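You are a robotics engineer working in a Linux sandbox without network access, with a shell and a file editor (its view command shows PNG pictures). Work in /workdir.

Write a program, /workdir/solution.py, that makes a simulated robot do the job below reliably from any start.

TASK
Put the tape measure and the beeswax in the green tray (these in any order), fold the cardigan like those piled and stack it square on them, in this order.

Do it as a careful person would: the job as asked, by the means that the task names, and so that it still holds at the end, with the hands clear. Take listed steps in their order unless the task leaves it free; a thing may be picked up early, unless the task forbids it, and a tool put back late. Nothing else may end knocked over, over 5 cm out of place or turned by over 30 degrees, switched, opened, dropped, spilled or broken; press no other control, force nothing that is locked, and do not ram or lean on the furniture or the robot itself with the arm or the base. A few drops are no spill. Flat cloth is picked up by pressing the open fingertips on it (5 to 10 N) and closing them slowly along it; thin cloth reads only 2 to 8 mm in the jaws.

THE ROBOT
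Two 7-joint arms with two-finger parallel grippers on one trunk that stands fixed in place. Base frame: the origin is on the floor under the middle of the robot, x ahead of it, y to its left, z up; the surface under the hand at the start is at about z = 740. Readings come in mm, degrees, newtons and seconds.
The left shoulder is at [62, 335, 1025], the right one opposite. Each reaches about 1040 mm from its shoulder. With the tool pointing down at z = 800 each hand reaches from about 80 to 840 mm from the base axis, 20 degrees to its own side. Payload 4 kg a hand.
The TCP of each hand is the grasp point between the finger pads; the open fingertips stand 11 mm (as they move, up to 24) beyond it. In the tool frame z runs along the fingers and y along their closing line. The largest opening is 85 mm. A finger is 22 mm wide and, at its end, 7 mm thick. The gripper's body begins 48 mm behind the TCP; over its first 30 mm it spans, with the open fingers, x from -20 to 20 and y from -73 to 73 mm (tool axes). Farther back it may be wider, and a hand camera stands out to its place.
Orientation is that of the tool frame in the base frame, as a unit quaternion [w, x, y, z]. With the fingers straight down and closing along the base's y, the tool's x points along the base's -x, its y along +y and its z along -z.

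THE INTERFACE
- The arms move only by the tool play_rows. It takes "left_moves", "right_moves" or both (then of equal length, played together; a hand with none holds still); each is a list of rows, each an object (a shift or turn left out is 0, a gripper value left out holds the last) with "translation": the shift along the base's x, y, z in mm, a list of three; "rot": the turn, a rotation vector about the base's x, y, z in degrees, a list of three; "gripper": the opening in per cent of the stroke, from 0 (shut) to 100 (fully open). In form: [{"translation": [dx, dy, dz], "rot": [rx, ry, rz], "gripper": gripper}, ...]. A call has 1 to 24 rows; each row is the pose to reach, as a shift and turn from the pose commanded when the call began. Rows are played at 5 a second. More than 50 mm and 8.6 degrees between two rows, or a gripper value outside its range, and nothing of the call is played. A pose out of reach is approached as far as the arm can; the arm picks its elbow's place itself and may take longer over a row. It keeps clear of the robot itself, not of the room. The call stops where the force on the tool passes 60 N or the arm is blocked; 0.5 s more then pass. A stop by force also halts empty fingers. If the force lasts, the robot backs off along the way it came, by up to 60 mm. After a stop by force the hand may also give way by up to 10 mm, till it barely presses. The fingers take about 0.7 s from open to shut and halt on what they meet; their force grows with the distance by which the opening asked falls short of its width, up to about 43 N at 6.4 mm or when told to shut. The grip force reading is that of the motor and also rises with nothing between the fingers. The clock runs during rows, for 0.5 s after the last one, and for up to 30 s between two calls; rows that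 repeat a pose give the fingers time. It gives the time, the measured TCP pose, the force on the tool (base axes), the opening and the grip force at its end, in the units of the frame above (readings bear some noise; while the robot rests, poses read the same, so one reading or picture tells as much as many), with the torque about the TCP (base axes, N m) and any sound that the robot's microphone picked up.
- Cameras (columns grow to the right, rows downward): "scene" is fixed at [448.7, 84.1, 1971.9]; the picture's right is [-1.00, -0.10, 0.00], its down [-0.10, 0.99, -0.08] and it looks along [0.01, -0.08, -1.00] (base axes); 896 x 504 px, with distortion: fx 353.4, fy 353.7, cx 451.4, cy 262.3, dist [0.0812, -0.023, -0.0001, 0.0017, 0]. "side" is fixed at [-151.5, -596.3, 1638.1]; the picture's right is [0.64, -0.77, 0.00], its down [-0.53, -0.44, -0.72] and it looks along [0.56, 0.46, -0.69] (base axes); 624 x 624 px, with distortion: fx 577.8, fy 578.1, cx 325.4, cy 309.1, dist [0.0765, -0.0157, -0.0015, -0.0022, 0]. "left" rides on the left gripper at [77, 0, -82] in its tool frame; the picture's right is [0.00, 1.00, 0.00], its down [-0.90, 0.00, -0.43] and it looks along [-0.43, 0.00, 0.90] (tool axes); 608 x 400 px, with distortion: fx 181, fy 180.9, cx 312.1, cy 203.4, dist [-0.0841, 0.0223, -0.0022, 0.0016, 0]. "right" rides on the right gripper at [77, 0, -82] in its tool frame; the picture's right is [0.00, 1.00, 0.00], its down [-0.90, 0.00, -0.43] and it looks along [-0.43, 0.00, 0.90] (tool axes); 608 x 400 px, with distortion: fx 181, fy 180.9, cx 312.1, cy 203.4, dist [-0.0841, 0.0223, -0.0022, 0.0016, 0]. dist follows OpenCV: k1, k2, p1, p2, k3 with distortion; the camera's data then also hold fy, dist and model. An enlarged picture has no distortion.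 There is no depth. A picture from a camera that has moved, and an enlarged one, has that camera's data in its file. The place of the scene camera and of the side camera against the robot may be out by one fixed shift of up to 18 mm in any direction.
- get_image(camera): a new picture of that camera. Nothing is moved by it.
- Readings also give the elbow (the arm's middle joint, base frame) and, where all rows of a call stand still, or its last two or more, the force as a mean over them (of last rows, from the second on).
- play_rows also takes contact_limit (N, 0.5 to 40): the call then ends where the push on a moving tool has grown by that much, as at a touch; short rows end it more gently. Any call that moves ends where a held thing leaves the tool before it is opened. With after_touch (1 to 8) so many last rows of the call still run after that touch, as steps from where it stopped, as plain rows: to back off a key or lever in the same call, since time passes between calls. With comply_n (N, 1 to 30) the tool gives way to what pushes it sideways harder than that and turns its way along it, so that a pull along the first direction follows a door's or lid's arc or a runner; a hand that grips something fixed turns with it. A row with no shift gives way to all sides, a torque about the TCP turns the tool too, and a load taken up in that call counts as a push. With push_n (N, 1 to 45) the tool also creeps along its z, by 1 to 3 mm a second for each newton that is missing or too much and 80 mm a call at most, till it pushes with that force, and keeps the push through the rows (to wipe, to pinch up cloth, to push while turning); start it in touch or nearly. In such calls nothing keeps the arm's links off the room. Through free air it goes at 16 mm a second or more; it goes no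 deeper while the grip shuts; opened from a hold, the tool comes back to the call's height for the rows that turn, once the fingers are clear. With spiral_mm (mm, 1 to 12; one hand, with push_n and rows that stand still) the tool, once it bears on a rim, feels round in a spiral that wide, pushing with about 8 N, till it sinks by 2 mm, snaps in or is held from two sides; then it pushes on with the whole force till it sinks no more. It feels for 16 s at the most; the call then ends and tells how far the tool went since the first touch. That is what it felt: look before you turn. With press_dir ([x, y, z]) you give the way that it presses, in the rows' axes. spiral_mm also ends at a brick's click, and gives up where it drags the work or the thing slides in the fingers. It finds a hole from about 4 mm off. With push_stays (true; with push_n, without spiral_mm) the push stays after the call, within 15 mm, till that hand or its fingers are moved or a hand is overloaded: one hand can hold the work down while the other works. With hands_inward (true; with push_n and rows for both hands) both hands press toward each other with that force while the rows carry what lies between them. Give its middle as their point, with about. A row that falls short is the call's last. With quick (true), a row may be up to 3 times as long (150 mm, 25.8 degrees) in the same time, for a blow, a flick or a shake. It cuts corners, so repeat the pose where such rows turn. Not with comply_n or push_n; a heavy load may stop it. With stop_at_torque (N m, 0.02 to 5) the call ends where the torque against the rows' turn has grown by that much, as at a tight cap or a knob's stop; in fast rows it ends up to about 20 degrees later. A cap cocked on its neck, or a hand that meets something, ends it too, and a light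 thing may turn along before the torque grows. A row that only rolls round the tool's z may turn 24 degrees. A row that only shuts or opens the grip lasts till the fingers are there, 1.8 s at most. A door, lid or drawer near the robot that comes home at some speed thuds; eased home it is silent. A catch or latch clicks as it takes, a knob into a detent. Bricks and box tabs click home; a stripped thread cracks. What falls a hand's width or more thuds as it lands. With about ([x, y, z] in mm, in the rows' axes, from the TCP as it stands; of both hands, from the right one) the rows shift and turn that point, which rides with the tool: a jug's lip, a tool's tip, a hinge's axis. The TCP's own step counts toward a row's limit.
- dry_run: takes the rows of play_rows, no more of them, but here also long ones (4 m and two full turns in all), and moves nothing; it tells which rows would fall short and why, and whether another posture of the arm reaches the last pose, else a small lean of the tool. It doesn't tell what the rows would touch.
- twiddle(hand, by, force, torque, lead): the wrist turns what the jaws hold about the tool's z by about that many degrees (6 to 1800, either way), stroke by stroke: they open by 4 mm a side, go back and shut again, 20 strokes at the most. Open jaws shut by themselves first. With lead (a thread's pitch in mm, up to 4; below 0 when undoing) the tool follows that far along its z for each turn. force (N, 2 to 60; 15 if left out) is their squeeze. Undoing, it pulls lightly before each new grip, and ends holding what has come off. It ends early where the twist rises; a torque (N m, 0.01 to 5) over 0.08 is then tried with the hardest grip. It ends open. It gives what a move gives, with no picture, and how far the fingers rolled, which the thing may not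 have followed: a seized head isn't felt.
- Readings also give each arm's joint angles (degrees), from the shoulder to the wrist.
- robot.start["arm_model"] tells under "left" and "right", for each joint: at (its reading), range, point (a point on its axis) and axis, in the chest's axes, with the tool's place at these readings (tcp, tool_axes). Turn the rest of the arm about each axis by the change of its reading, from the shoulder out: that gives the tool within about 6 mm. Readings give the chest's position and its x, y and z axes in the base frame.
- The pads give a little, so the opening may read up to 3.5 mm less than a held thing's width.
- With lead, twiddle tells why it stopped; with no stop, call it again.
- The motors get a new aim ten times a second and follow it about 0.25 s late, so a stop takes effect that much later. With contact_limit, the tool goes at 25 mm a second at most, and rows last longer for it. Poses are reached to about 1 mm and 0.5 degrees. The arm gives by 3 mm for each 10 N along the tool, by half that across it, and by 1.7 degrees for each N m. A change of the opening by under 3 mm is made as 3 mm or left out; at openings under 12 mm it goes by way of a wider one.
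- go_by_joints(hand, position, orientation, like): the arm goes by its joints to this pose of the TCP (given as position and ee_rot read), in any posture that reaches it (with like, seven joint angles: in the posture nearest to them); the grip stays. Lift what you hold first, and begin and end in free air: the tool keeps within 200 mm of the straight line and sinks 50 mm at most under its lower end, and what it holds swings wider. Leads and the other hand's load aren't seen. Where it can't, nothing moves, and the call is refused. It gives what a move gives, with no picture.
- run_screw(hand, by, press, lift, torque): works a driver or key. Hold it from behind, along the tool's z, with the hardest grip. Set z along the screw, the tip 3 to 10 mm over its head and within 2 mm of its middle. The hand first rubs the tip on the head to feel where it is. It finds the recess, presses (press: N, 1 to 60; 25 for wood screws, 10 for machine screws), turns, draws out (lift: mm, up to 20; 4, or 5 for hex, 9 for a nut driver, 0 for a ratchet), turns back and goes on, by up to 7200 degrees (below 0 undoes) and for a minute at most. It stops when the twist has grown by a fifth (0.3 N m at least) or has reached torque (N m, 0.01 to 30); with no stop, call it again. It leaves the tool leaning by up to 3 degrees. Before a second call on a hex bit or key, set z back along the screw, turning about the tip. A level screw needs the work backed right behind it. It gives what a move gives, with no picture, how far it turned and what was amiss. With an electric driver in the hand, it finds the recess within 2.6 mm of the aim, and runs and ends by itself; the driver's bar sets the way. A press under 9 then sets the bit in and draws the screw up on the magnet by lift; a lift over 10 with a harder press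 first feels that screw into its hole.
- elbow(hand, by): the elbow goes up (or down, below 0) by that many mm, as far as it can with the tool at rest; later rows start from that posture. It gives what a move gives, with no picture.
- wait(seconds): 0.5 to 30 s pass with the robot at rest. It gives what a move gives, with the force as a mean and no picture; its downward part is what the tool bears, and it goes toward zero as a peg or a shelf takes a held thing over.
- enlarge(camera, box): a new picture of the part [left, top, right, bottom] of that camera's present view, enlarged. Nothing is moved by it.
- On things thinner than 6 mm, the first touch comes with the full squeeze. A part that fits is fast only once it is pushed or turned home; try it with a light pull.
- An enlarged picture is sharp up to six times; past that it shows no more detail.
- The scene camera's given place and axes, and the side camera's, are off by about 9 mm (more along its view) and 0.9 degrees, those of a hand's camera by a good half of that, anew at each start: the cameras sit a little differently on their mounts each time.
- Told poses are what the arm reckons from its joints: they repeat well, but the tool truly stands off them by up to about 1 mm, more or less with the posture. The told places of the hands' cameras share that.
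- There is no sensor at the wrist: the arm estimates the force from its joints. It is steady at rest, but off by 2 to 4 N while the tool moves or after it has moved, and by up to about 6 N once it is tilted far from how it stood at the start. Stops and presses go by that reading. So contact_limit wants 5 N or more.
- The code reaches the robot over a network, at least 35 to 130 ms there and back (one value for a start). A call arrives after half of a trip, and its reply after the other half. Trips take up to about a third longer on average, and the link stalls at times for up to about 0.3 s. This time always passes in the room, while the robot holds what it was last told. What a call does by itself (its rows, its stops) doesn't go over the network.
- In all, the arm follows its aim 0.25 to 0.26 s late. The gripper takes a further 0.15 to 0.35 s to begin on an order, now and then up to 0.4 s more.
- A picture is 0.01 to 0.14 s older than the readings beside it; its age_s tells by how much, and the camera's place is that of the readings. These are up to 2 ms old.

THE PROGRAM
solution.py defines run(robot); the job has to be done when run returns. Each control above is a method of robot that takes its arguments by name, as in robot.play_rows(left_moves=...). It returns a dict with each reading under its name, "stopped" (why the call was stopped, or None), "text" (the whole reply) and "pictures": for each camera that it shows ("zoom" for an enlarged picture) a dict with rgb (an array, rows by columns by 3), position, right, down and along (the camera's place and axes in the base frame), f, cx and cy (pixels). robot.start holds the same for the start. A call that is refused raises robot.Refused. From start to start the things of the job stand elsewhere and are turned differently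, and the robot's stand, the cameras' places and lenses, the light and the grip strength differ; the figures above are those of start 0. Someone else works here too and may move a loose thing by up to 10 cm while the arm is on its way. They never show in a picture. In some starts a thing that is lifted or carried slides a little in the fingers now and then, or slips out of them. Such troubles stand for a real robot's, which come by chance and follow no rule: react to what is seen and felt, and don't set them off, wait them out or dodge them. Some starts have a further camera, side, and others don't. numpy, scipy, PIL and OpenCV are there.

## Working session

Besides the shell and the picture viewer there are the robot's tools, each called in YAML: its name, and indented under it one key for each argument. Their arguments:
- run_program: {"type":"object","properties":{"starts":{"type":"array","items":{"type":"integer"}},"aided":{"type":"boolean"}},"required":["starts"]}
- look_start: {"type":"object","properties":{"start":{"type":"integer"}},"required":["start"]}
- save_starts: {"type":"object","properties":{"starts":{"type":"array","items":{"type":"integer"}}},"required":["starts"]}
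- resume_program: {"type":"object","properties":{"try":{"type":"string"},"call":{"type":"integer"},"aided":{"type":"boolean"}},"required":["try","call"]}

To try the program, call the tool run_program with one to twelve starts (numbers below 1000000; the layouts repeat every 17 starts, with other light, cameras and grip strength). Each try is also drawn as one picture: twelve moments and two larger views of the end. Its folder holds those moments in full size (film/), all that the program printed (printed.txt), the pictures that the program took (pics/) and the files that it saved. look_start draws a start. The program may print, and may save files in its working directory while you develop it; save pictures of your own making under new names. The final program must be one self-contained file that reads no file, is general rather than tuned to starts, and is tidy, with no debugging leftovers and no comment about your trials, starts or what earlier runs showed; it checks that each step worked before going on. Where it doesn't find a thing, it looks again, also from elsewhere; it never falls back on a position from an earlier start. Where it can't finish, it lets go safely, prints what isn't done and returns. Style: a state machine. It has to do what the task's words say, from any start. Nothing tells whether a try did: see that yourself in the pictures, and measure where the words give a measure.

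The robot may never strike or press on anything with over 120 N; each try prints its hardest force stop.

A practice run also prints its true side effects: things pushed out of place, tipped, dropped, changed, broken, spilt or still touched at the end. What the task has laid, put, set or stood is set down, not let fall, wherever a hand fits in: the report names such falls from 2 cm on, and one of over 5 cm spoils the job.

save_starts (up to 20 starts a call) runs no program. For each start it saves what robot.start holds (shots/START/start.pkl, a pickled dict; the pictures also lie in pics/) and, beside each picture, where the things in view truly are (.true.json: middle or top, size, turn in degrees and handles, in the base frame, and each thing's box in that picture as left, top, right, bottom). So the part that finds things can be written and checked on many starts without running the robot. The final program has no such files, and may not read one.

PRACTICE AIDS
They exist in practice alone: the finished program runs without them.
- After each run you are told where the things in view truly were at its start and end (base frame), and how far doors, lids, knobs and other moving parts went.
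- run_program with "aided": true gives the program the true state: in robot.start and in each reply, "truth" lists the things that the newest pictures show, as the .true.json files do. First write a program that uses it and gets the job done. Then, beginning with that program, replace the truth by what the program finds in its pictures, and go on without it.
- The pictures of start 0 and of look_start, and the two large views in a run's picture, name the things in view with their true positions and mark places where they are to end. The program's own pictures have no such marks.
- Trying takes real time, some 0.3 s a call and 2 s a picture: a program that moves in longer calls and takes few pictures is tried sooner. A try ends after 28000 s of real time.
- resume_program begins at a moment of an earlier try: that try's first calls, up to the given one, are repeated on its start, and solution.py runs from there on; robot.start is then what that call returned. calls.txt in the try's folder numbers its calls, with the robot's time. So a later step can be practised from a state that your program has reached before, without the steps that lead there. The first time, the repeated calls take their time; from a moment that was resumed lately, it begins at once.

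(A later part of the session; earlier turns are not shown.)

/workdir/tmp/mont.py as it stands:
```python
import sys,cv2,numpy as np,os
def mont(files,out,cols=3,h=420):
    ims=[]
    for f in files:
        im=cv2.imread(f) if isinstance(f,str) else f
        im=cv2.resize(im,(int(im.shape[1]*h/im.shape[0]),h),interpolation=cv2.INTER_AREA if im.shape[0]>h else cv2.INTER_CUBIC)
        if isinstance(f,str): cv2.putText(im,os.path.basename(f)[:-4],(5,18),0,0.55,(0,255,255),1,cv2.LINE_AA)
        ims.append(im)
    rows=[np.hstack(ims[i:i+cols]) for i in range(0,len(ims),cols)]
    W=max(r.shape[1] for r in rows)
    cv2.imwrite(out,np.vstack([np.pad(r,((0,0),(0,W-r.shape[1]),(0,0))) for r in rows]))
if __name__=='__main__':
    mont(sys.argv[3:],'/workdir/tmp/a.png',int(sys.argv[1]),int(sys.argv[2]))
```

```bash
cd /workdir; cat tmp/end3.py; cat tmp/strips.py; cat tmp/chk.py; cat dev/probe.py
```

```text
"""end3.py RUN : packet on the table, sharp top, side"""
exec(open('/workdir/tmp/vw.py').read().split("if __name__")[0])
import os
ims=[]; H=300
for d in sorted(x for a in sys.argv[1:] for x in glob.glob(f'/workdir/runs/{a}*')):
    t=d.split('/')[-1]
    if not os.path.exists(d+'/v99_sharp.pkl'): continue
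    fs=[f for f in sorted(glob.glob(f'{d}/v*_stack.pkl')) if pickle.load(open(f,'rb'))['z']==750]
    v0=getview(t+'/',fs[-1].split('/')[-1][1:3],None,120,240/H); v0.name=t
    v=getview(t+'/',99,803,120,240/H); v.name=t; v.seen[:]=True
    b=lambda im:np.clip(255*(im/np.percentile(im,95)*0.85)**0.85,0,255).astype(np.uint8)
    im=draw(v,lines=False); k=H/240
    for r,c in ((92,(0,255,0)),): cv2.rectangle(im,(int(H/2-r*k),)*2,(int(H/2+r*k),)*2,c,1)
    side=b(cv2.resize(cv2.imread(d+'/end_side.png'),(H,H),interpolation=cv2.INTER_AREA)) if os.path.exists(d+'/end_side.png') else np.zeros((H,H,3),np.uint8)
    ims+=[draw(v0,lines=False),im,side]
mont(ims,'/workdir/tmp/a.png',6,H)
exec(open('/workdir/tmp/vw.py').read().split("if __name__")[0])
ims=[];H=420
for d in sorted(x for a in sys.argv[1:] for x in glob.glob(f'/workdir/runs/{a}*')):
    t=d.split('/')[-1]; fs=sorted(glob.glob(f'{d}/v*_fold_in_half.pkl'))
    if not fs: continue
    v=getview(t+'/',fs[0].split('/')[-1][1:3],None,205,410/H); v.name=''; im=np.ascontiguousarray(draw(v,lines=False)[:,70:350]); cv2.putText(im,t,(3,H-20),0,0.45,(0,0,255),1); ims.append(im)
while len(ims)%6: ims.append(ims[0]*0)
cv2.imwrite('/workdir/tmp/a.png',np.vstack([np.hstack([x[:H] for x in ims[i:i+6]]) for i in range(0,len(ims),6)]))
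exec(open('/workdir/tmp/vw.py').read().split("if __name__")[0])
import ast,re
for d in sorted(x for a in sys.argv[1:] for x in glob.glob(f'/workdir/runs/{a}_*')):
    t=d.split('/')[-1]; fs=sorted(glob.glob(f'{d}/v*_check_stack.pkl')); log=open(d+'/log.txt').read()
    pr=re.findall(r'PRINT (.*)',log); E=re.findall(r'STATE fold_in_half[^E]*EDGES (.*)',log)
    print(t[4:],'|',E[-1] if E else '', '|', pr if pr else '', 'TB' if 'Traceback' in log else '')
    if not fs: continue
    mem=[ast.literal_eval(l)[2] for l in open(d+'/states.txt') if "'check_stack'" in l[:30]][-1]
    goal=Frame(mem['goal'][1],mem['goal'][2]); v=getview(t+'/',fs[-1].split('/')[-1][1:3])
    try:
        u,w=goal.local(v.cloth(goal.origin,12)); s='size %.0fx%.0f miss %.0f %.0f buttons %s'%(np.ptp(u),np.ptp(w),u.max()+u.min(),w.max()+w.min(),np.array(goal.local(v.buttons())).T.round().astype(int).tolist())
    except Trouble: s='-'
    T=[ast.literal_eval(x) for x in re.findall(r'TRUTH (.*)',log)]
    if len(T)>1:
        g=[x for x in T if 'neck' in x][0]; p=max((x for x in T if 'size' in x),key=lambda x:x['centre'][2]); f=Frame(p['centre'],wrap(p['yaw'],90))
        cu,cv=f.local(np.array(g['corners'])); s+=' | true u %s v %s neck %s top %d'%(np.sort(cu).round().astype(int).tolist(),np.sort(cv).round().astype(int).tolist(),np.array(f.local(g['neck'])).round().astype(int).tolist(),g['top_z'])
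    print('     ',s)

_fold_over = fold_over
def fold_over(arms, hand, place, target, yaws, height, opening, leave, further=lambda: 0):
    f = _J["job"].frame
    if f: note("  FOLD", hand, np.array(f.local(place)), np.array(f.local(target)), "frame", f.origin)
    def more():
        st = _J["state"]; _J["state"] = "held"
        m = further(); _J["state"] = st
        if m: note("  FURTHER", float(m))
        return m
    _fold_over(arms, hand, place, target, yaws, height, opening, leave, more)
_outline = Job.outline
def _outline2(self, hand, aside):
    u, v = _outline(self, hand, aside)
    note("  EDGES L", *[int(v[abs(u - t) < 5].max(initial=0)) for t in range(30, 340, 50)], "R", *[int(-v[abs(u - t) < 5].min(initial=0)) for t in range(30, 340, 50)], "len %.0f %.0f" % (u.min(), u.max()))
    return u, v
Job.outline = _outline2
_release = Hold.release
def _release2(self):
    st = _J["state"]
    if st == "stack" and self.station[2] > 785:
        _J["state"] = "laid"
        for h in HANDS: _J["job"].eyes.shoot(h, self.station[:3], 808, 150)
        _J["state"] = st
    _release(self)
Hold.release = _release2
_finish0 = _finish
def _finish(job, robot):
    if job.on_pile:
        _J["state"] = "top"; job.eyes.look("left", job.goal.origin, 803, height=300, radius=150)
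        r = _zoom2(robot, "left", at(job.goal.origin, 803), 125)
        _pickle.dump(dict(pic=r, opening=0, mount=job.eyes.mounts["left"], z=803, place=job.goal.origin, radius=125, edge=0), open("v99_sharp.pkl", "wb"))
    _finish0(job, robot)
def _zoom2(robot, cam, P, half):
    c = robot.get_image(camera=cam)["pictures"][cam]
    d = np.array(P, float) - c["position"]; z = d @ c["along"]
    u, v = c["cx"] + c["f"] * (d @ c["right"]) / z, c["cy"] + c["f"] * (d @ c["down"]) / z
    k = 1.1 * c["f"] * half / z; H, W = c["rgb"].shape[:2]
    return robot.enlarge(camera=cam, box=[int(max(0, u - k)), int(max(0, v - k)), int(min(W, u + k)), int(min(H, v + k))])["pictures"]["zoom"]
```

```bash
cd /workdir; python3 tmp/cuffs.py 043 03 2>&1 | tail -40; grep -E "FOLD|EDGES|view v3|view v4" runs/043_start28/log.txt
```

```text
Traceback (most recent call last):
  File "/workdir/tmp/cuffs.py", line 5, in <module>
    t=d.split('/')[-1]; L=open(d+'/log.txt').read().split('\n'); last=None; done=set()
                          ~~~~^^^^^^^^^^^^^^
FileNotFoundError: [Errno 2] No such file or directory: '/workdir/runs/033_start0/log.txt'
  view v30_check_lay left [ 592.  -114.5  740. ] 744.0
  view v31_fold_sides left [ 583.8 -112.5  740. ] 744.0
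  EDGES L 102 162 170 173 147 162 131 R 127 157 157 158 160 163 164 len -2 370
  FOLD left [305.5 158.2] [68. 40.] frame [ 403.8 -162.5    0. ]
  view v32_fold_sides left [ 583.8 -112.5  740. ] 744.0
  EDGES L 99 155 141 114 87 90 87 R 128 154 155 157 158 160 163 len -4 368
  FOLD left [112.  133.5] [106.   38.5] frame [ 403.8 -162.5    0. ]
  view v33_held left [ 563.8 -162.5  740. ] 754.0
  view v34_fold_sides left [ 583.8 -112.5  740. ] 744.0
  EDGES L 81 81 74 75 74 90 80 R 130 154 155 157 158 160 163 len -4 366
  FOLD left [299.2  97. ] [309.2  64.2] frame [ 403.8 -162.5    0. ]
  view v35_fold_sides left [ 583.8 -112.5  740. ] 744.0
  EDGES L 81 81 74 74 72 80 71 R 131 152 154 155 157 158 160 len -6 366
  view v36_fold_sides right [ 583.8 -212.5  740. ] 744.0
  EDGES L 80 83 76 76 74 80 74 R 125 171 177 180 180 183 186 len -3 369
  FOLD right [ 347.5 -167. ] [ 68. -40.] frame [ 403.8 -162.5    0. ]
  view v37_fold_sides right [ 583.8 -212.5  740. ] 744.0
  EDGES L 80 83 76 76 74 80 74 R 126 171 177 150 149 143 135 len -3 369
  FOLD right [ 112. -159.] [106. -13.] frame [ 403.8 -162.5    0. ]
  view v38_held right [ 563.8 -162.5  740. ] 754.0
  view v39_fold_sides right [ 583.8 -212.5  740. ] 744.0
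  EDGES L 80 83 76 76 74 77 73 R 87 84 81 79 91 102 110 len -2 363
  FOLD right [ 328. -106.] [338.  -57.5] frame [ 403.8 -162.5    0. ]
  view v40_fold_sides right [ 583.8 -212.5  740. ] 744.0
  EDGES L 80 83 76 76 74 76 74 R 87 84 81 82 85 87 84 len -2 369
  view v41_fold_in_half right [ 583.8 -162.5  740. ] 744.0
  EDGES L 81 84 75 75 73 76 73 R 87 84 82 83 86 86 83 len -2 366
  view v42_fold_in_half left [ 610. -163.  740.] 744.0
  view v43_fold_in_half right [ 610. -163.  740.] 744.0
  view v44_stack left [727.4 184.6 790. ] 790.0
  view v45_stack left [627.2 185.4   0. ] 790.0
  view v46_stack left [742.2 185.4   0. ] 790.0
  view v47_stack left [ 532.4 -171.5    0. ] 750.0
  view v48_stack left [ 562.8 -176.5    0. ] 744.0
  view v49_stack right [ 562.8 -176.5    0. ] 744.0
```

```bash
cd /workdir; sed -i "s#t=d.split('/')\[-1\]; L=open#t=d.split('/')[-1]\n    if not glob.glob(d+'/log.txt'): continue\n    L=open#" tmp/cuffs.py; python3 tmp/cuffs.py 043 03 2>&1 | tail -40
```

```text
-59 043_start28 l 31 [170, 173, 147, 162, 131] 170 316 [114, 87, 90, 87]
-53 034_start22 r 36 [166, 172, 151, 175, 156] 183 327 [118, 93, 99, 85]
-43 031_start22 r 35 [171, 174, 159, 175, 166] 181 333 [129, 103, 109, 120]
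-41 031_start8 r 34 [180, 177, 168, 160, 142] 171 318 [141, 115, 100, 94]
-38 034_start10 r 36 [175, 172, 181, 187, 177] 192 330 [119, 108, 120, 134]
-30 034_start8 l 30 [190, 192, 192, 193, 195] 195 357 [152, 129, 111, 123]
-29 031_start33 r 43 [180, 186, 186, 177, 174] 184 346 [140, 124, 112, 121]
-26 034_start26 r 33 [172, 184, 171, 177, 187] 187 343 [135, 120, 121, 127]
-22 032_start19 r 35 [196, 205, 211, 214, 210] 214 335 [134, 124, 120, 115]
-20 032_start28 l 31 [197, 204, 203, 200, 195] 201 355 [140, 126, 126, 123]
-19 032_start29 r 35 [199, 210, 213, 211, 208] 213 354 [154, 127, 127, 120]
-19 034_start33 r 41 [187, 189, 192, 196, 195] 196 348 [140, 127, 123, 121]
-19 043_start2 r 35 [199, 208, 211, 210, 210] 210 357 [152, 127, 130, 129]
-18 032_start33 l 36 [183, 191, 197, 201, 185] 201 354 [134, 132, 126, 114]
-17 031_start32 r 35 [177, 195, 201, 199, 198] 199 361 [165, 135, 127, 115]
-16 030_start26 r 34 [197, 203, 192, 188, 123] 191 313 [127, 130, 130, 123]
-15 043_start19 r 34 [185, 189, 192, 195, 194] 197 345 [138, 131, 130, 126]
-14 030_start19 r 34 [199, 202, 199, 195, 190] 198 349 [144, 132, 135, 132]
-12 030_start32 l 31 [178, 183, 184, 187, 187] 187 366 [147, 140, 129, 122]
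-12 031_start19 r 34 [195, 190, 178, 172, 124] 175 292 [135, 134, 130, 124]
-12 034_start23 l 31 [194, 198, 198, 198, 192] 198 355 [144, 140, 132, 120]
-12 034_start33 l 36 [203, 207, 212, 215, 216] 216 349 [143, 134, 131, 125]
-11 030_start16 r 41 [195, 207, 216, 221, 219] 221 351 [153, 135, 138, 132]
-10 031_start20 l 30 [178, 180, 178, 181, 184] 186 355 [144, 141, 134, 122]
-10 034_start28 l 31 [180, 181, 177, 172, 180] 180 354 [150, 140, 132, 122]
-9 030_start22 l 31 [187, 187, 174, 183, 187] 187 337 [143, 141, 132, 125]
120 [179.  182.  189.2 195.  201.  227. ] [174.  177.7 186.  191.  198.  227. ] [306.  325.9 343.  351.5 355.8 364. ]
```

View /workdir/tmp/a.png

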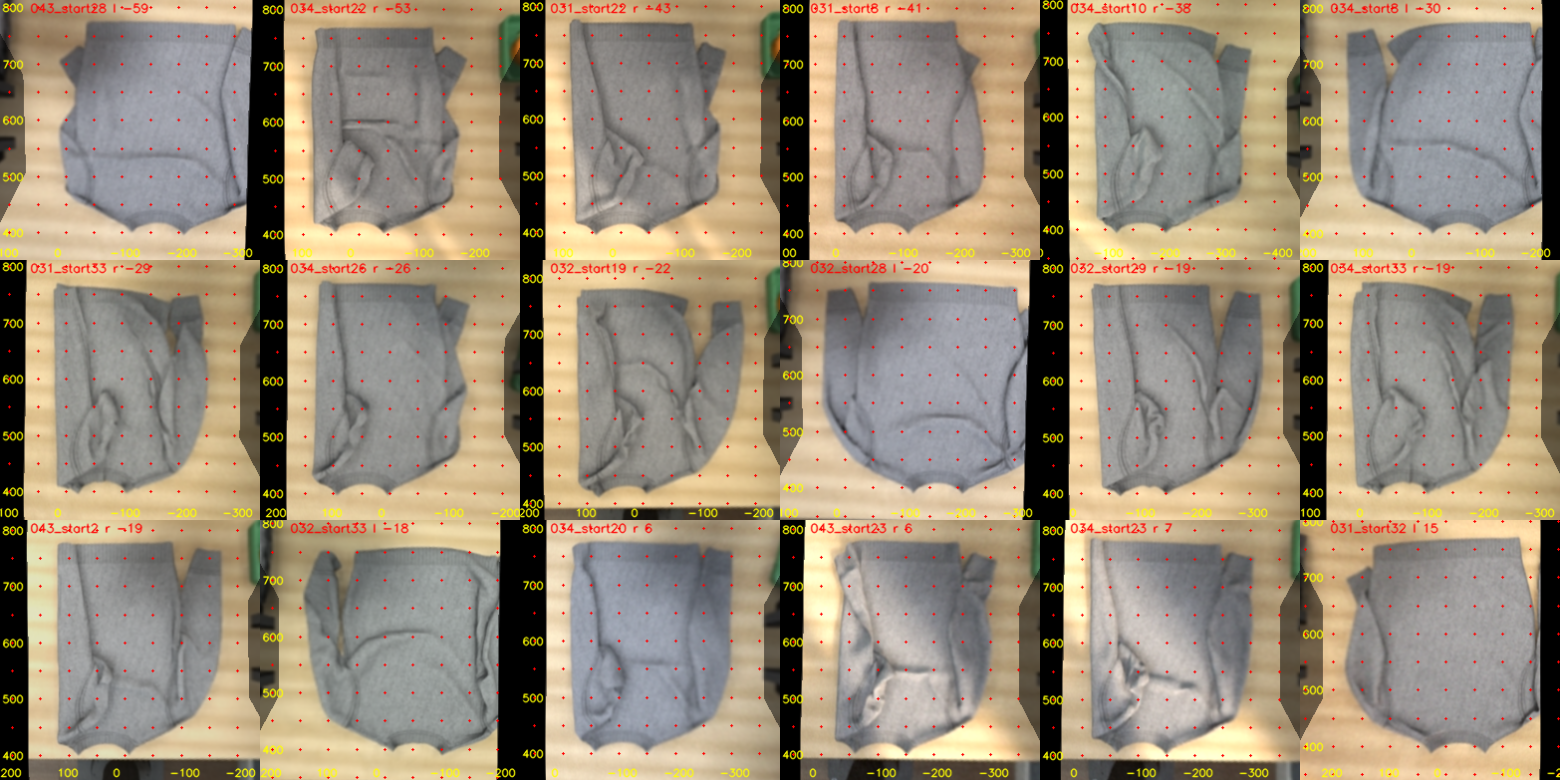

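```bash
cd /workdir; cat tmp/skew.py; python3 tmp/skew.py 043; python3 tmp/chk.py 043; python3 tmp/end3.py 043
```

```text
import sys,glob,re,ast,numpy as np
for d in sorted(x for a in sys.argv[1:] for x in glob.glob(f'/workdir/runs/{a}*')):
    L=open(d+'/log.txt').read().split('\n')
    T=[ast.literal_eval(l[6:]) for l in L if l.startswith('TRUTH')]
    g=[t for t in T if 'grey' in t['name']]; p=[t for t in T if 'folded' in t['name']]
    if not g or not p: continue
    g=g[0]; p=max(p,key=lambda t:t['centre'][2]); a=np.radians(p['yaw']+90); R=np.array([[np.cos(a),np.sin(a)],[-np.sin(a),np.cos(a)]])
    c=(np.array(g['corners'])[:,:2]-p['centre'][:2])@R.T
    q={(su,sv):c[np.argmax(su*c[:,0]+sv*c[:,1])] for su in(-1,1) for sv in(-1,1)}
    i=max(k for k,l in enumerate(L) if 'push_n' in l); w=re.findall(r'w([\d.]+) gf',L[i])
    j=max(k for k,l in enumerate(L) if '_laid left' in l); hands=re.findall(r'\| [lr] \[([^\]]*)\] miss (\d+) F\[([^\]]*)\] w([\d.]+)',[l for l in L[:j] if 'play t' in l][-1])
    hs=[(np.round(R@(np.array(h[0].split(),float)[:2]-p['centre'][:2])).astype(int).tolist(),h[0].split()[2],h[3]) for h in hands]
    print(d[-11:].strip('/s_'),'pile',p['centre'][:2],'near L/R %d %d far L/R %d %d'%(q[-1,1][0],q[-1,-1][0],q[1,1][0],q[1,-1][0]),'skew %.0f'%((q[-1,-1][0]+q[1,-1][0]-q[-1,1][0]-q[1,1][0])/2),'mid %.0f %.0f'%tuple(c.mean(0)),'pinch',w,hs)
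043_start10 pile [640.0, 184.0] near L/R -78 -81 far L/R 88 80 skew -6 mid 2 -0 pinch ['9.4', '8.0'] [([34, 59], '824.', '8.4'), ([32, -57], '825.', '7.3')]
043_start18 pile [690.0, 334.0] near L/R -83 -73 far L/R 82 77 skew 2 mid 1 -4 pinch ['7.1', '8.4'] [([41, 54], '822.', '6.4'), ([38, -62], '821.', '7.1')]
043_start19 pile [790.0, 383.0] near L/R -77 -49 far L/R 87 92 skew 17 mid 13 1 pinch ['9.6', '8.8'] [([40, 60], '823.', '8.8'), ([33, -58], '823.', '8.0')]
043_start2 pile [790.0, 384.0] near L/R -67 -58 far L/R 92 88 skew 2 mid 14 3 pinch ['7.9', '7.3'] [([43, 61], '823.', '7.7'), ([36, -56], '823.', '6.4')]
043_start20 pile [740.0, 234.0] near L/R -79 -64 far L/R 79 85 skew 11 mid 5 1 pinch ['8.4', '7.2'] [([37, 58], '822.', '7.6'), ([39, -62], '822.', '6.4')]
043_start22 pile [740.0, 329.0] near L/R -72 -69 far L/R 84 87 skew 3 mid 7 -1 pinch ['7.9', '7.9'] [([37, 55], '821.', '7.2'), ([41, -64], '821.', '7.2')]
043_start23 pile [790.0, 234.0] near L/R -78 -77 far L/R 57 81 skew 12 mid -4 -3 pinch ['9.6', '8.7'] [([33, 58], '823.', '8.4'), ([36, -64], '822.', '7.5')]
043_start24 pile [690.0, 333.0] near L/R -70 -75 far L/R 93 84 skew -7 mid 8 5 pinch ['8.6', '9.0'] [([39, 61], '824.', '8.2'), ([42, -57], '824.', '7.4')]
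043_start26 pile [645.0, 391.0] near L/R -75 -84 far L/R 85 74 skew -10 mid 0 2 pinch ['8.2', '7.3'] [([39, 55], '825.', '7.9'), ([38, -62], '824.', '6.3')]
043_start28 pile [740.0, 183.0] near L/R -74 -59 far L/R 51 80 skew 22 mid -1 -6 pinch ['6.8', '8.7'] [([26, 55], '826.', '6.5'), ([35, -66], '826.', '8.0')]
043_start33 pile [740.0, 283.0] near L/R -75 -76 far L/R 86 80 skew -4 mid 4 7 pinch ['8.5', '8.7'] [([40, 70], '823.', '8.1'), ([35, -49], '824.', '8.1')]
043_start8 pile [740.0, 284.0] near L/R -74 -64 far L/R 90 78 skew -1 mid 7 -2 pinch ['10.4', '9.2'] [([36, 60], '823.', '9.5'), ([33, -59], '822.', '7.7')]
start10 | L 82 82 84 87 87 87 81 R 79 82 83 85 89 91 92 len 0 372 |  
      size 176x187 miss -3 -2 buttons [[-43, 5], [25, 2]] | true u [-82, -78, 80, 89] v [-95, -88, 90, 91] neck [65, 2] top 833
start18 | L 81 82 82 85 85 85 87 R 82 85 86 88 89 89 89 len 0 372 |  
      size 174x179 miss -2 -9 buttons [[-42, -3], [28, -2]] | true u [-84, -74, 77, 83] v [-92, -92, 82, 87] neck [71, -2] top 834
start19 | L 94 91 90 88 85 81 76 R 85 87 88 89 89 86 80 len 0 375 |  
      size 237x195 miss 73 -4 buttons [[-27, 3], [40, 11]] | true u [-78, -50, 87, 93] v [-86, -73, 79, 83] neck [70, 8] top 841
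start2 | L 87 84 82 82 79 78 78 R 78 79 80 80 83 85 85 len -3 369 |  
      size 176x182 miss 14 14 buttons [[-31, 19], [39, 11]] | true u [-67, -59, 89, 93] v [-86, -84, 85, 96] neck [78, 4] top 838
start20 | L 87 84 82 82 79 78 75 R 82 79 77 77 76 74 73 len -2 372 |  
      size 177x162 miss 9 -3 buttons [[-30, -2], [33, -7]] | true u [-80, -64, 79, 86] v [-78, -69, 73, 78] neck [71, -16] top 842
start22 | L 85 84 84 85 85 82 81 R 76 76 76 74 74 74 73 len -2 369 |  
      size 176x163 miss 13 -1 buttons [[-38, -5], [34, -8]] | true u [-73, -70, 84, 88] v [-80, -76, 72, 81] neck [67, -9] top 836
start23 | L 94 94 90 84 78 70 84 R 67 72 76 80 85 85 83 len 0 375 |  
      size 171x182 miss 6 4 buttons [[-36, 4], [32, 3]] | true u [-79, -78, 58, 81] v [-90, -88, 77, 90] neck [73, 3] top 835
start24 | L 81 82 85 88 88 87 84 R 75 76 79 82 82 82 76 len 0 375 |  
      size 175x180 miss 16 10 buttons [[-37, 10], [32, 8]] | true u [-75, -70, 85, 93] v [-83, -77, 84, 97] neck [80, 8] top 835
start26 | L 90 87 84 82 79 76 73 R 75 79 82 85 86 88 89 len -4 370 |  
      size 171x169 miss 0 9 buttons [[-46, 12], [24, 7]] | true u [-85, -75, 75, 86] v [-85, -71, 72, 91] neck [67, 6] top 837
start28 | L 81 84 75 75 73 76 73 R 87 84 82 83 86 86 83 len -2 366 |  
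      size 172x184 miss 10 -11 buttons [[-31, -23], [36, -15]] | true u [-75, -60, 52, 81] v [-97, -83, 65, 90] neck [74, -8] top 848
start33 | L 93 93 93 94 94 94 93 R 82 82 85 85 83 83 80 len 0 368 |  
      size 170x188 miss 8 8 buttons [[-32, 1], [35, -7]] | true u [-77, -75, 81, 87] v [-86, -82, 98, 100] neck [69, -18] top 841
start8 | L 81 79 76 78 75 73 69 R 82 81 76 79 80 82 83 len -3 369 |  
      size 170x176 miss 4 4 buttons [[-38, 13], [29, 7]] | true u [-74, -64, 79, 90] v [-86, -80, 66, 92] neck [62, 4] top 842
```

View /workdir/tmp/a.png

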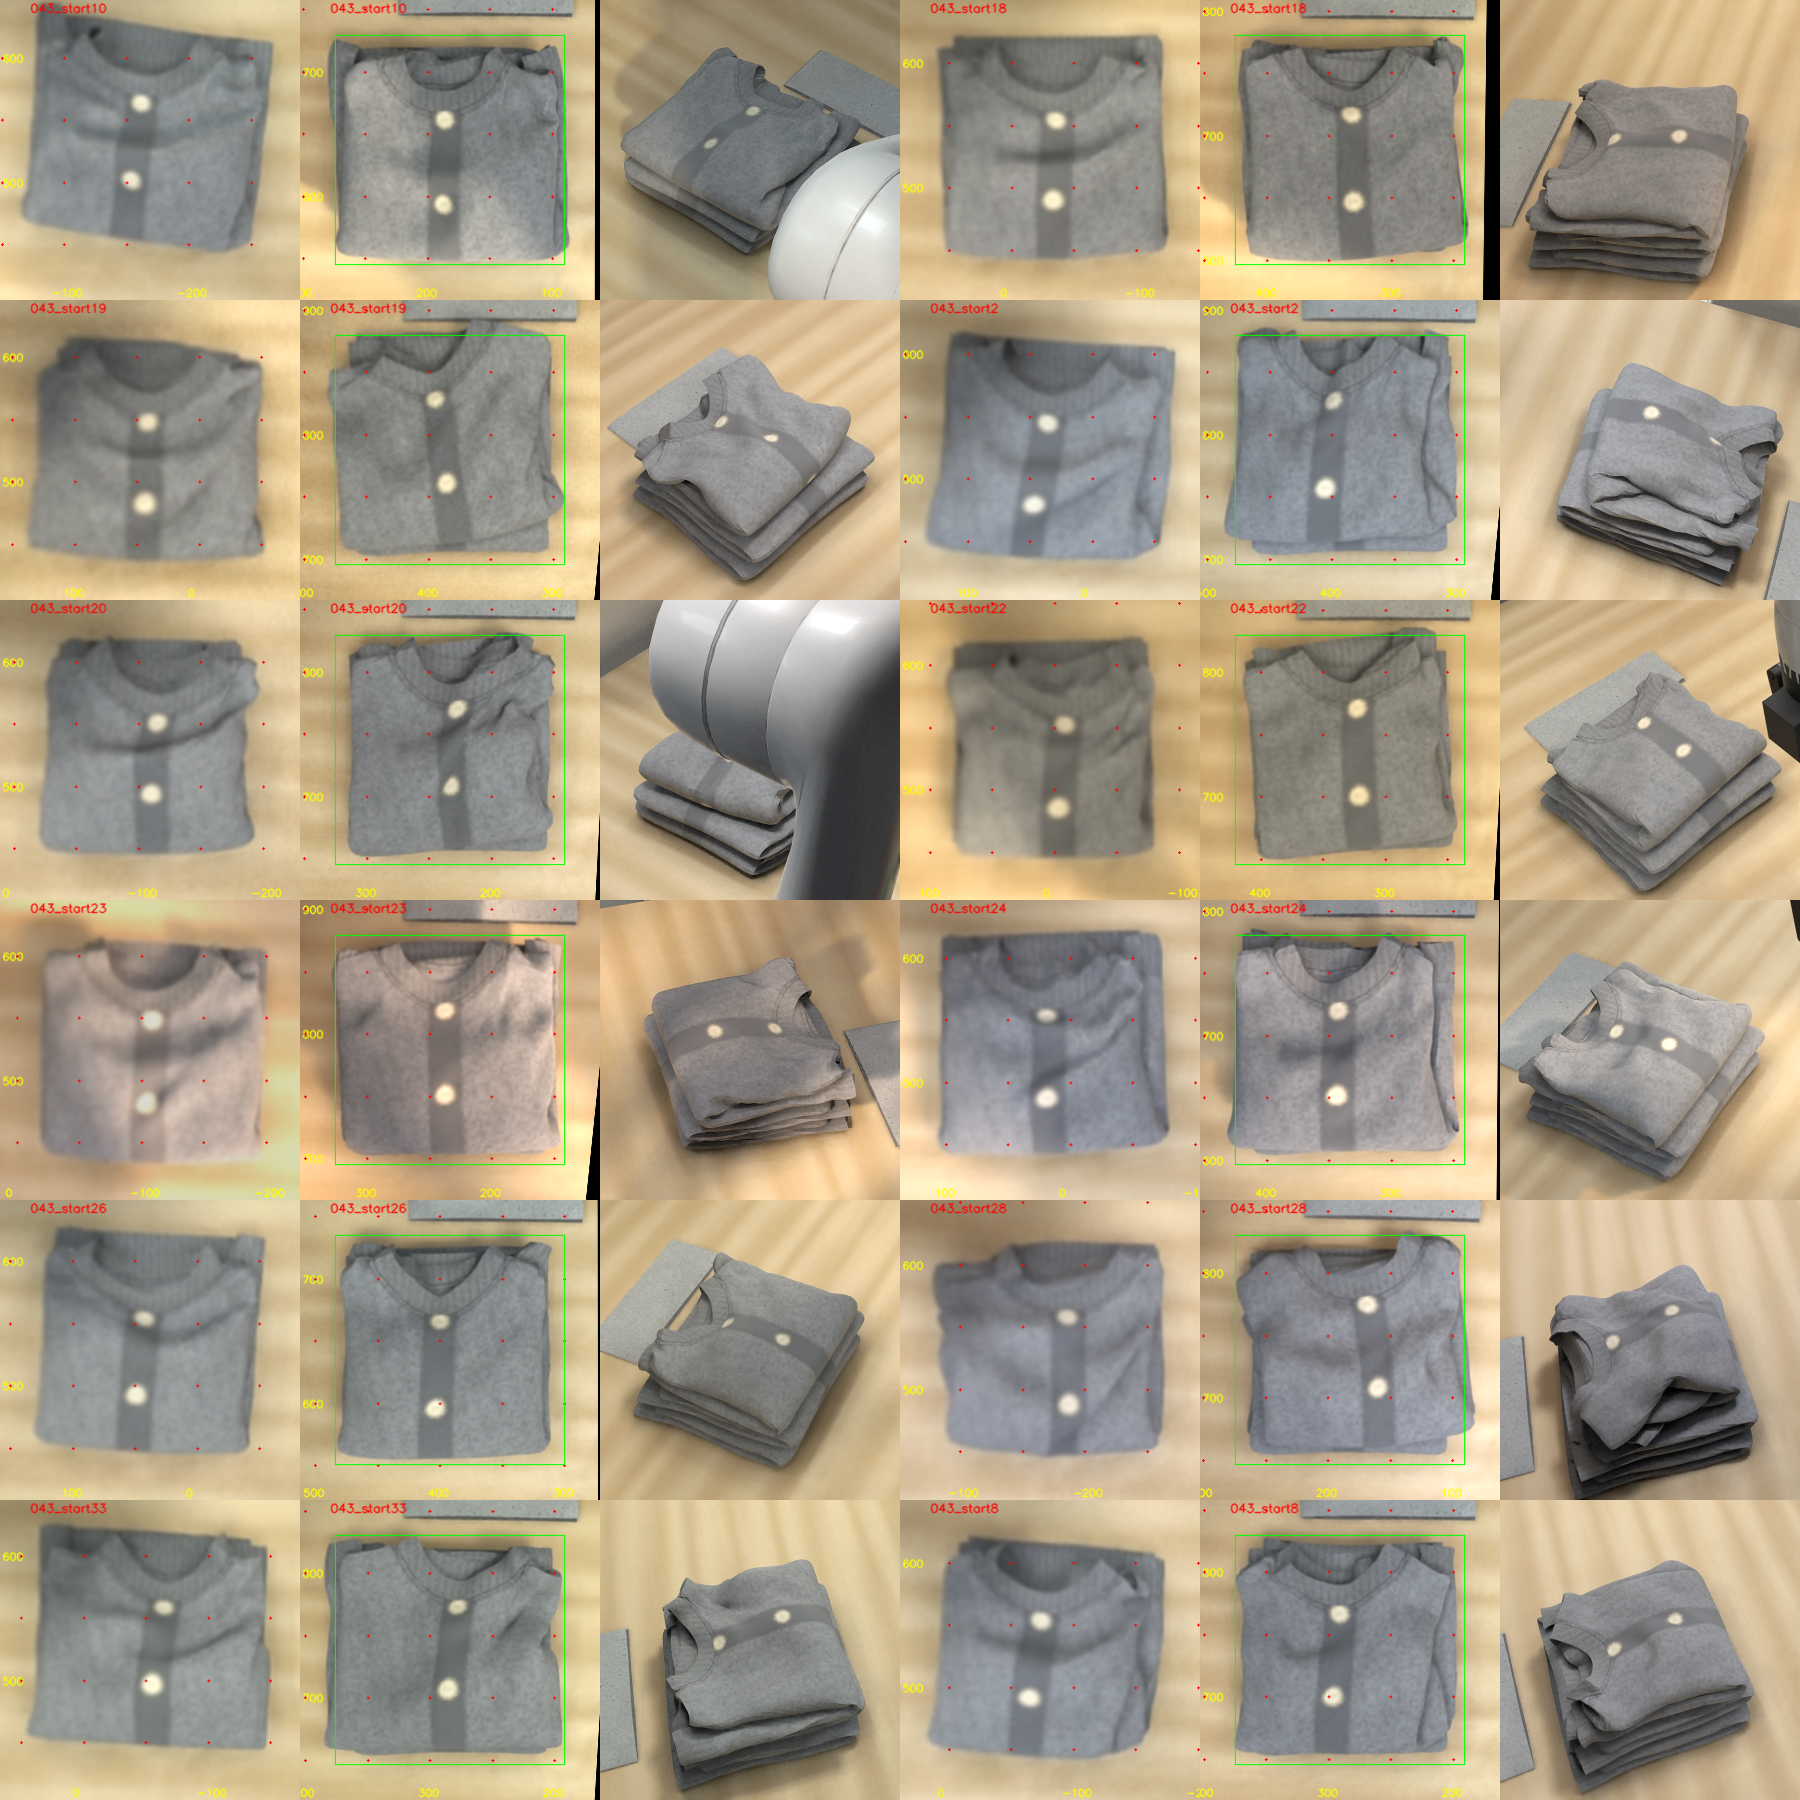

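```bash
cd /workdir; python3 tmp/vw.py 043_start8:12,13,14,15 043_start10:12,13,14,15 043_start18:12,13,14,15 lines=0 h=400; grep -E "STATE|view v1[2-9]|play" runs/043_start8/log.txt | sed -n 14,50p
```

```text
  view v12_put_away right [ 588.6 -359.     0. ] 764.0
    play t=35.4 n=4  | r [ 715. -476.  981.] miss 1 F[-1.  1. -2.] w85.2 gf0
  view v13_put_away right [ 714.3 -419.2    0. ] 752.0
    play t=37.8 n=7  | r [ 439. -413.  840.] miss 1 F[0. 2. 2.] w85.2 gf0
  view v14_put_away right [ 439.1 -356.6    0. ] 752.0
    play t=39.4 n=2  | r [ 439. -356.  785.] miss 1 F[1. 1. 0.] w78.4 gf0
    play t=41.5 n=1 ('contact_limit', 12)  | r [ 439. -356.  746.] miss 0 F[-1.  1.  1.] w78.0 gf0
    play t=43.5 n=1  | r [ 439. -356.  746.] miss 0 F[-1.  1.  1.] w50.3 gf19
    play t=44.3 n=1  | r [ 439. -356.  783.] miss 1 F[-1.  2. -1.] w50.3 gf20
    play t=46.2 n=7  | r [ 615. -471.  781.] miss 2 F[-1.  3.  1.] w50.3 gf20
  view v15_put_away right [ 710.  -383.4  782.8] 752.0
    play t=48.1 n=6  | r [ 710. -383.  772.] miss 1 F[-0.  2.  1.] w50.3 gf20
    play t=49.9 n=1 ('contact_limit', 6) stopped in row 1 (right hand): the force on the tool changed by as much as was asked; the commanded pose now lies on the row's line, as far along as the tool got | r [ 710. -383.  751.] miss 4 F[-0.  1.  2.] w50.3 gf20
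    play t=51.1 n=1  | r [ 710. -383.  751.] miss 0 F[0. 1. 1.] w60.4 gf0
    play t=52.1 n=2  | r [ 710. -384.  822.] miss 1 F[-1.  0.  2.] w60.4 gf0
STATE put_away call 39 t 52.1 real 101
    play t=54.4 n=4  | r [ 714. -475.  979.] miss 2 F[0. 0. 1.] w60.4 gf0
  view v16_put_away right [ 714.3 -419.2    0. ] 764.0
    play t=56.0 n=1  | r [ 715. -477.  981.] miss 1 F[ 1. -0.  1.] w60.4 gf0
  view v17_put_away right [ 715.4 -419.2    0. ] 752.0
STATE put_away call 43 t 56.0 real 109
    play t=56.9 n=1  | r [ 716. -477.  980.] miss 1 F[-0. -0. -0.] w60.4 gf0
  view v18_put_away right [ 715.4 -419.2    0. ] 764.0
    play t=57.8 n=1  | r [ 715. -476.  980.] miss 0 F[-1.  3.  1.] w60.4 gf0
  view v19_put_away right [ 715.5 -419.4    0. ] 752.0
    play t=60.1 n=4  | r [ 589. -416.  979.] miss 1 F[1. 1. 2.] w60.4 gf0
    play t=62.0 n=6  | r [ 424. -336.  840.] miss 1 F[1. 0. 0.] w60.4 gf0
    play t=63.2 n=2  | r [ 426. -278.  786.] miss 1 F[-2. -0.  2.] w68.3 gf0
    play t=66.1 n=1 ('contact_limit', 12)  | r [ 425. -278.  747.] miss 1 F[-0.  1.  1.] w68.3 gf0
    play t=68.0 n=1  | r [ 425. -278.  747.] miss 0 F[-0.  0.  1.] w40.5 gf20
    play t=69.0 n=1  | r [ 425. -278.  783.] miss 0 F[-1.  1. -1.] w40.5 gf19
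    play t=71.6 n=10  | r [ 624. -541.  783.] miss 1 F[-1.  3.  1.] w40.5 gf20
    play t=74.2 n=6  | r [ 720. -456.  771.] miss 1 F[1. 2. 1.] w40.5 gf20
    play t=76.0 n=1 ('contact_limit', 6) stopped in row 1 (right hand): the force on the tool changed by as much as was asked; the commanded pose now lies on the row's line, as far along as the tool got | r [ 720. -456.  752.] miss 5 F[-2.  0.  2.] w40.5 gf20
    play t=77.2 n=1  | r [ 720. -455.  752.] miss 0 F[-2.  0.  2.] w51.2 gf0
    play t=78.2 n=2  | r [ 719. -455.  821.] miss 1 F[-1.  1. -0.] w51.2 gf0
STATE put_away call 61 t 78.2 real 171
```

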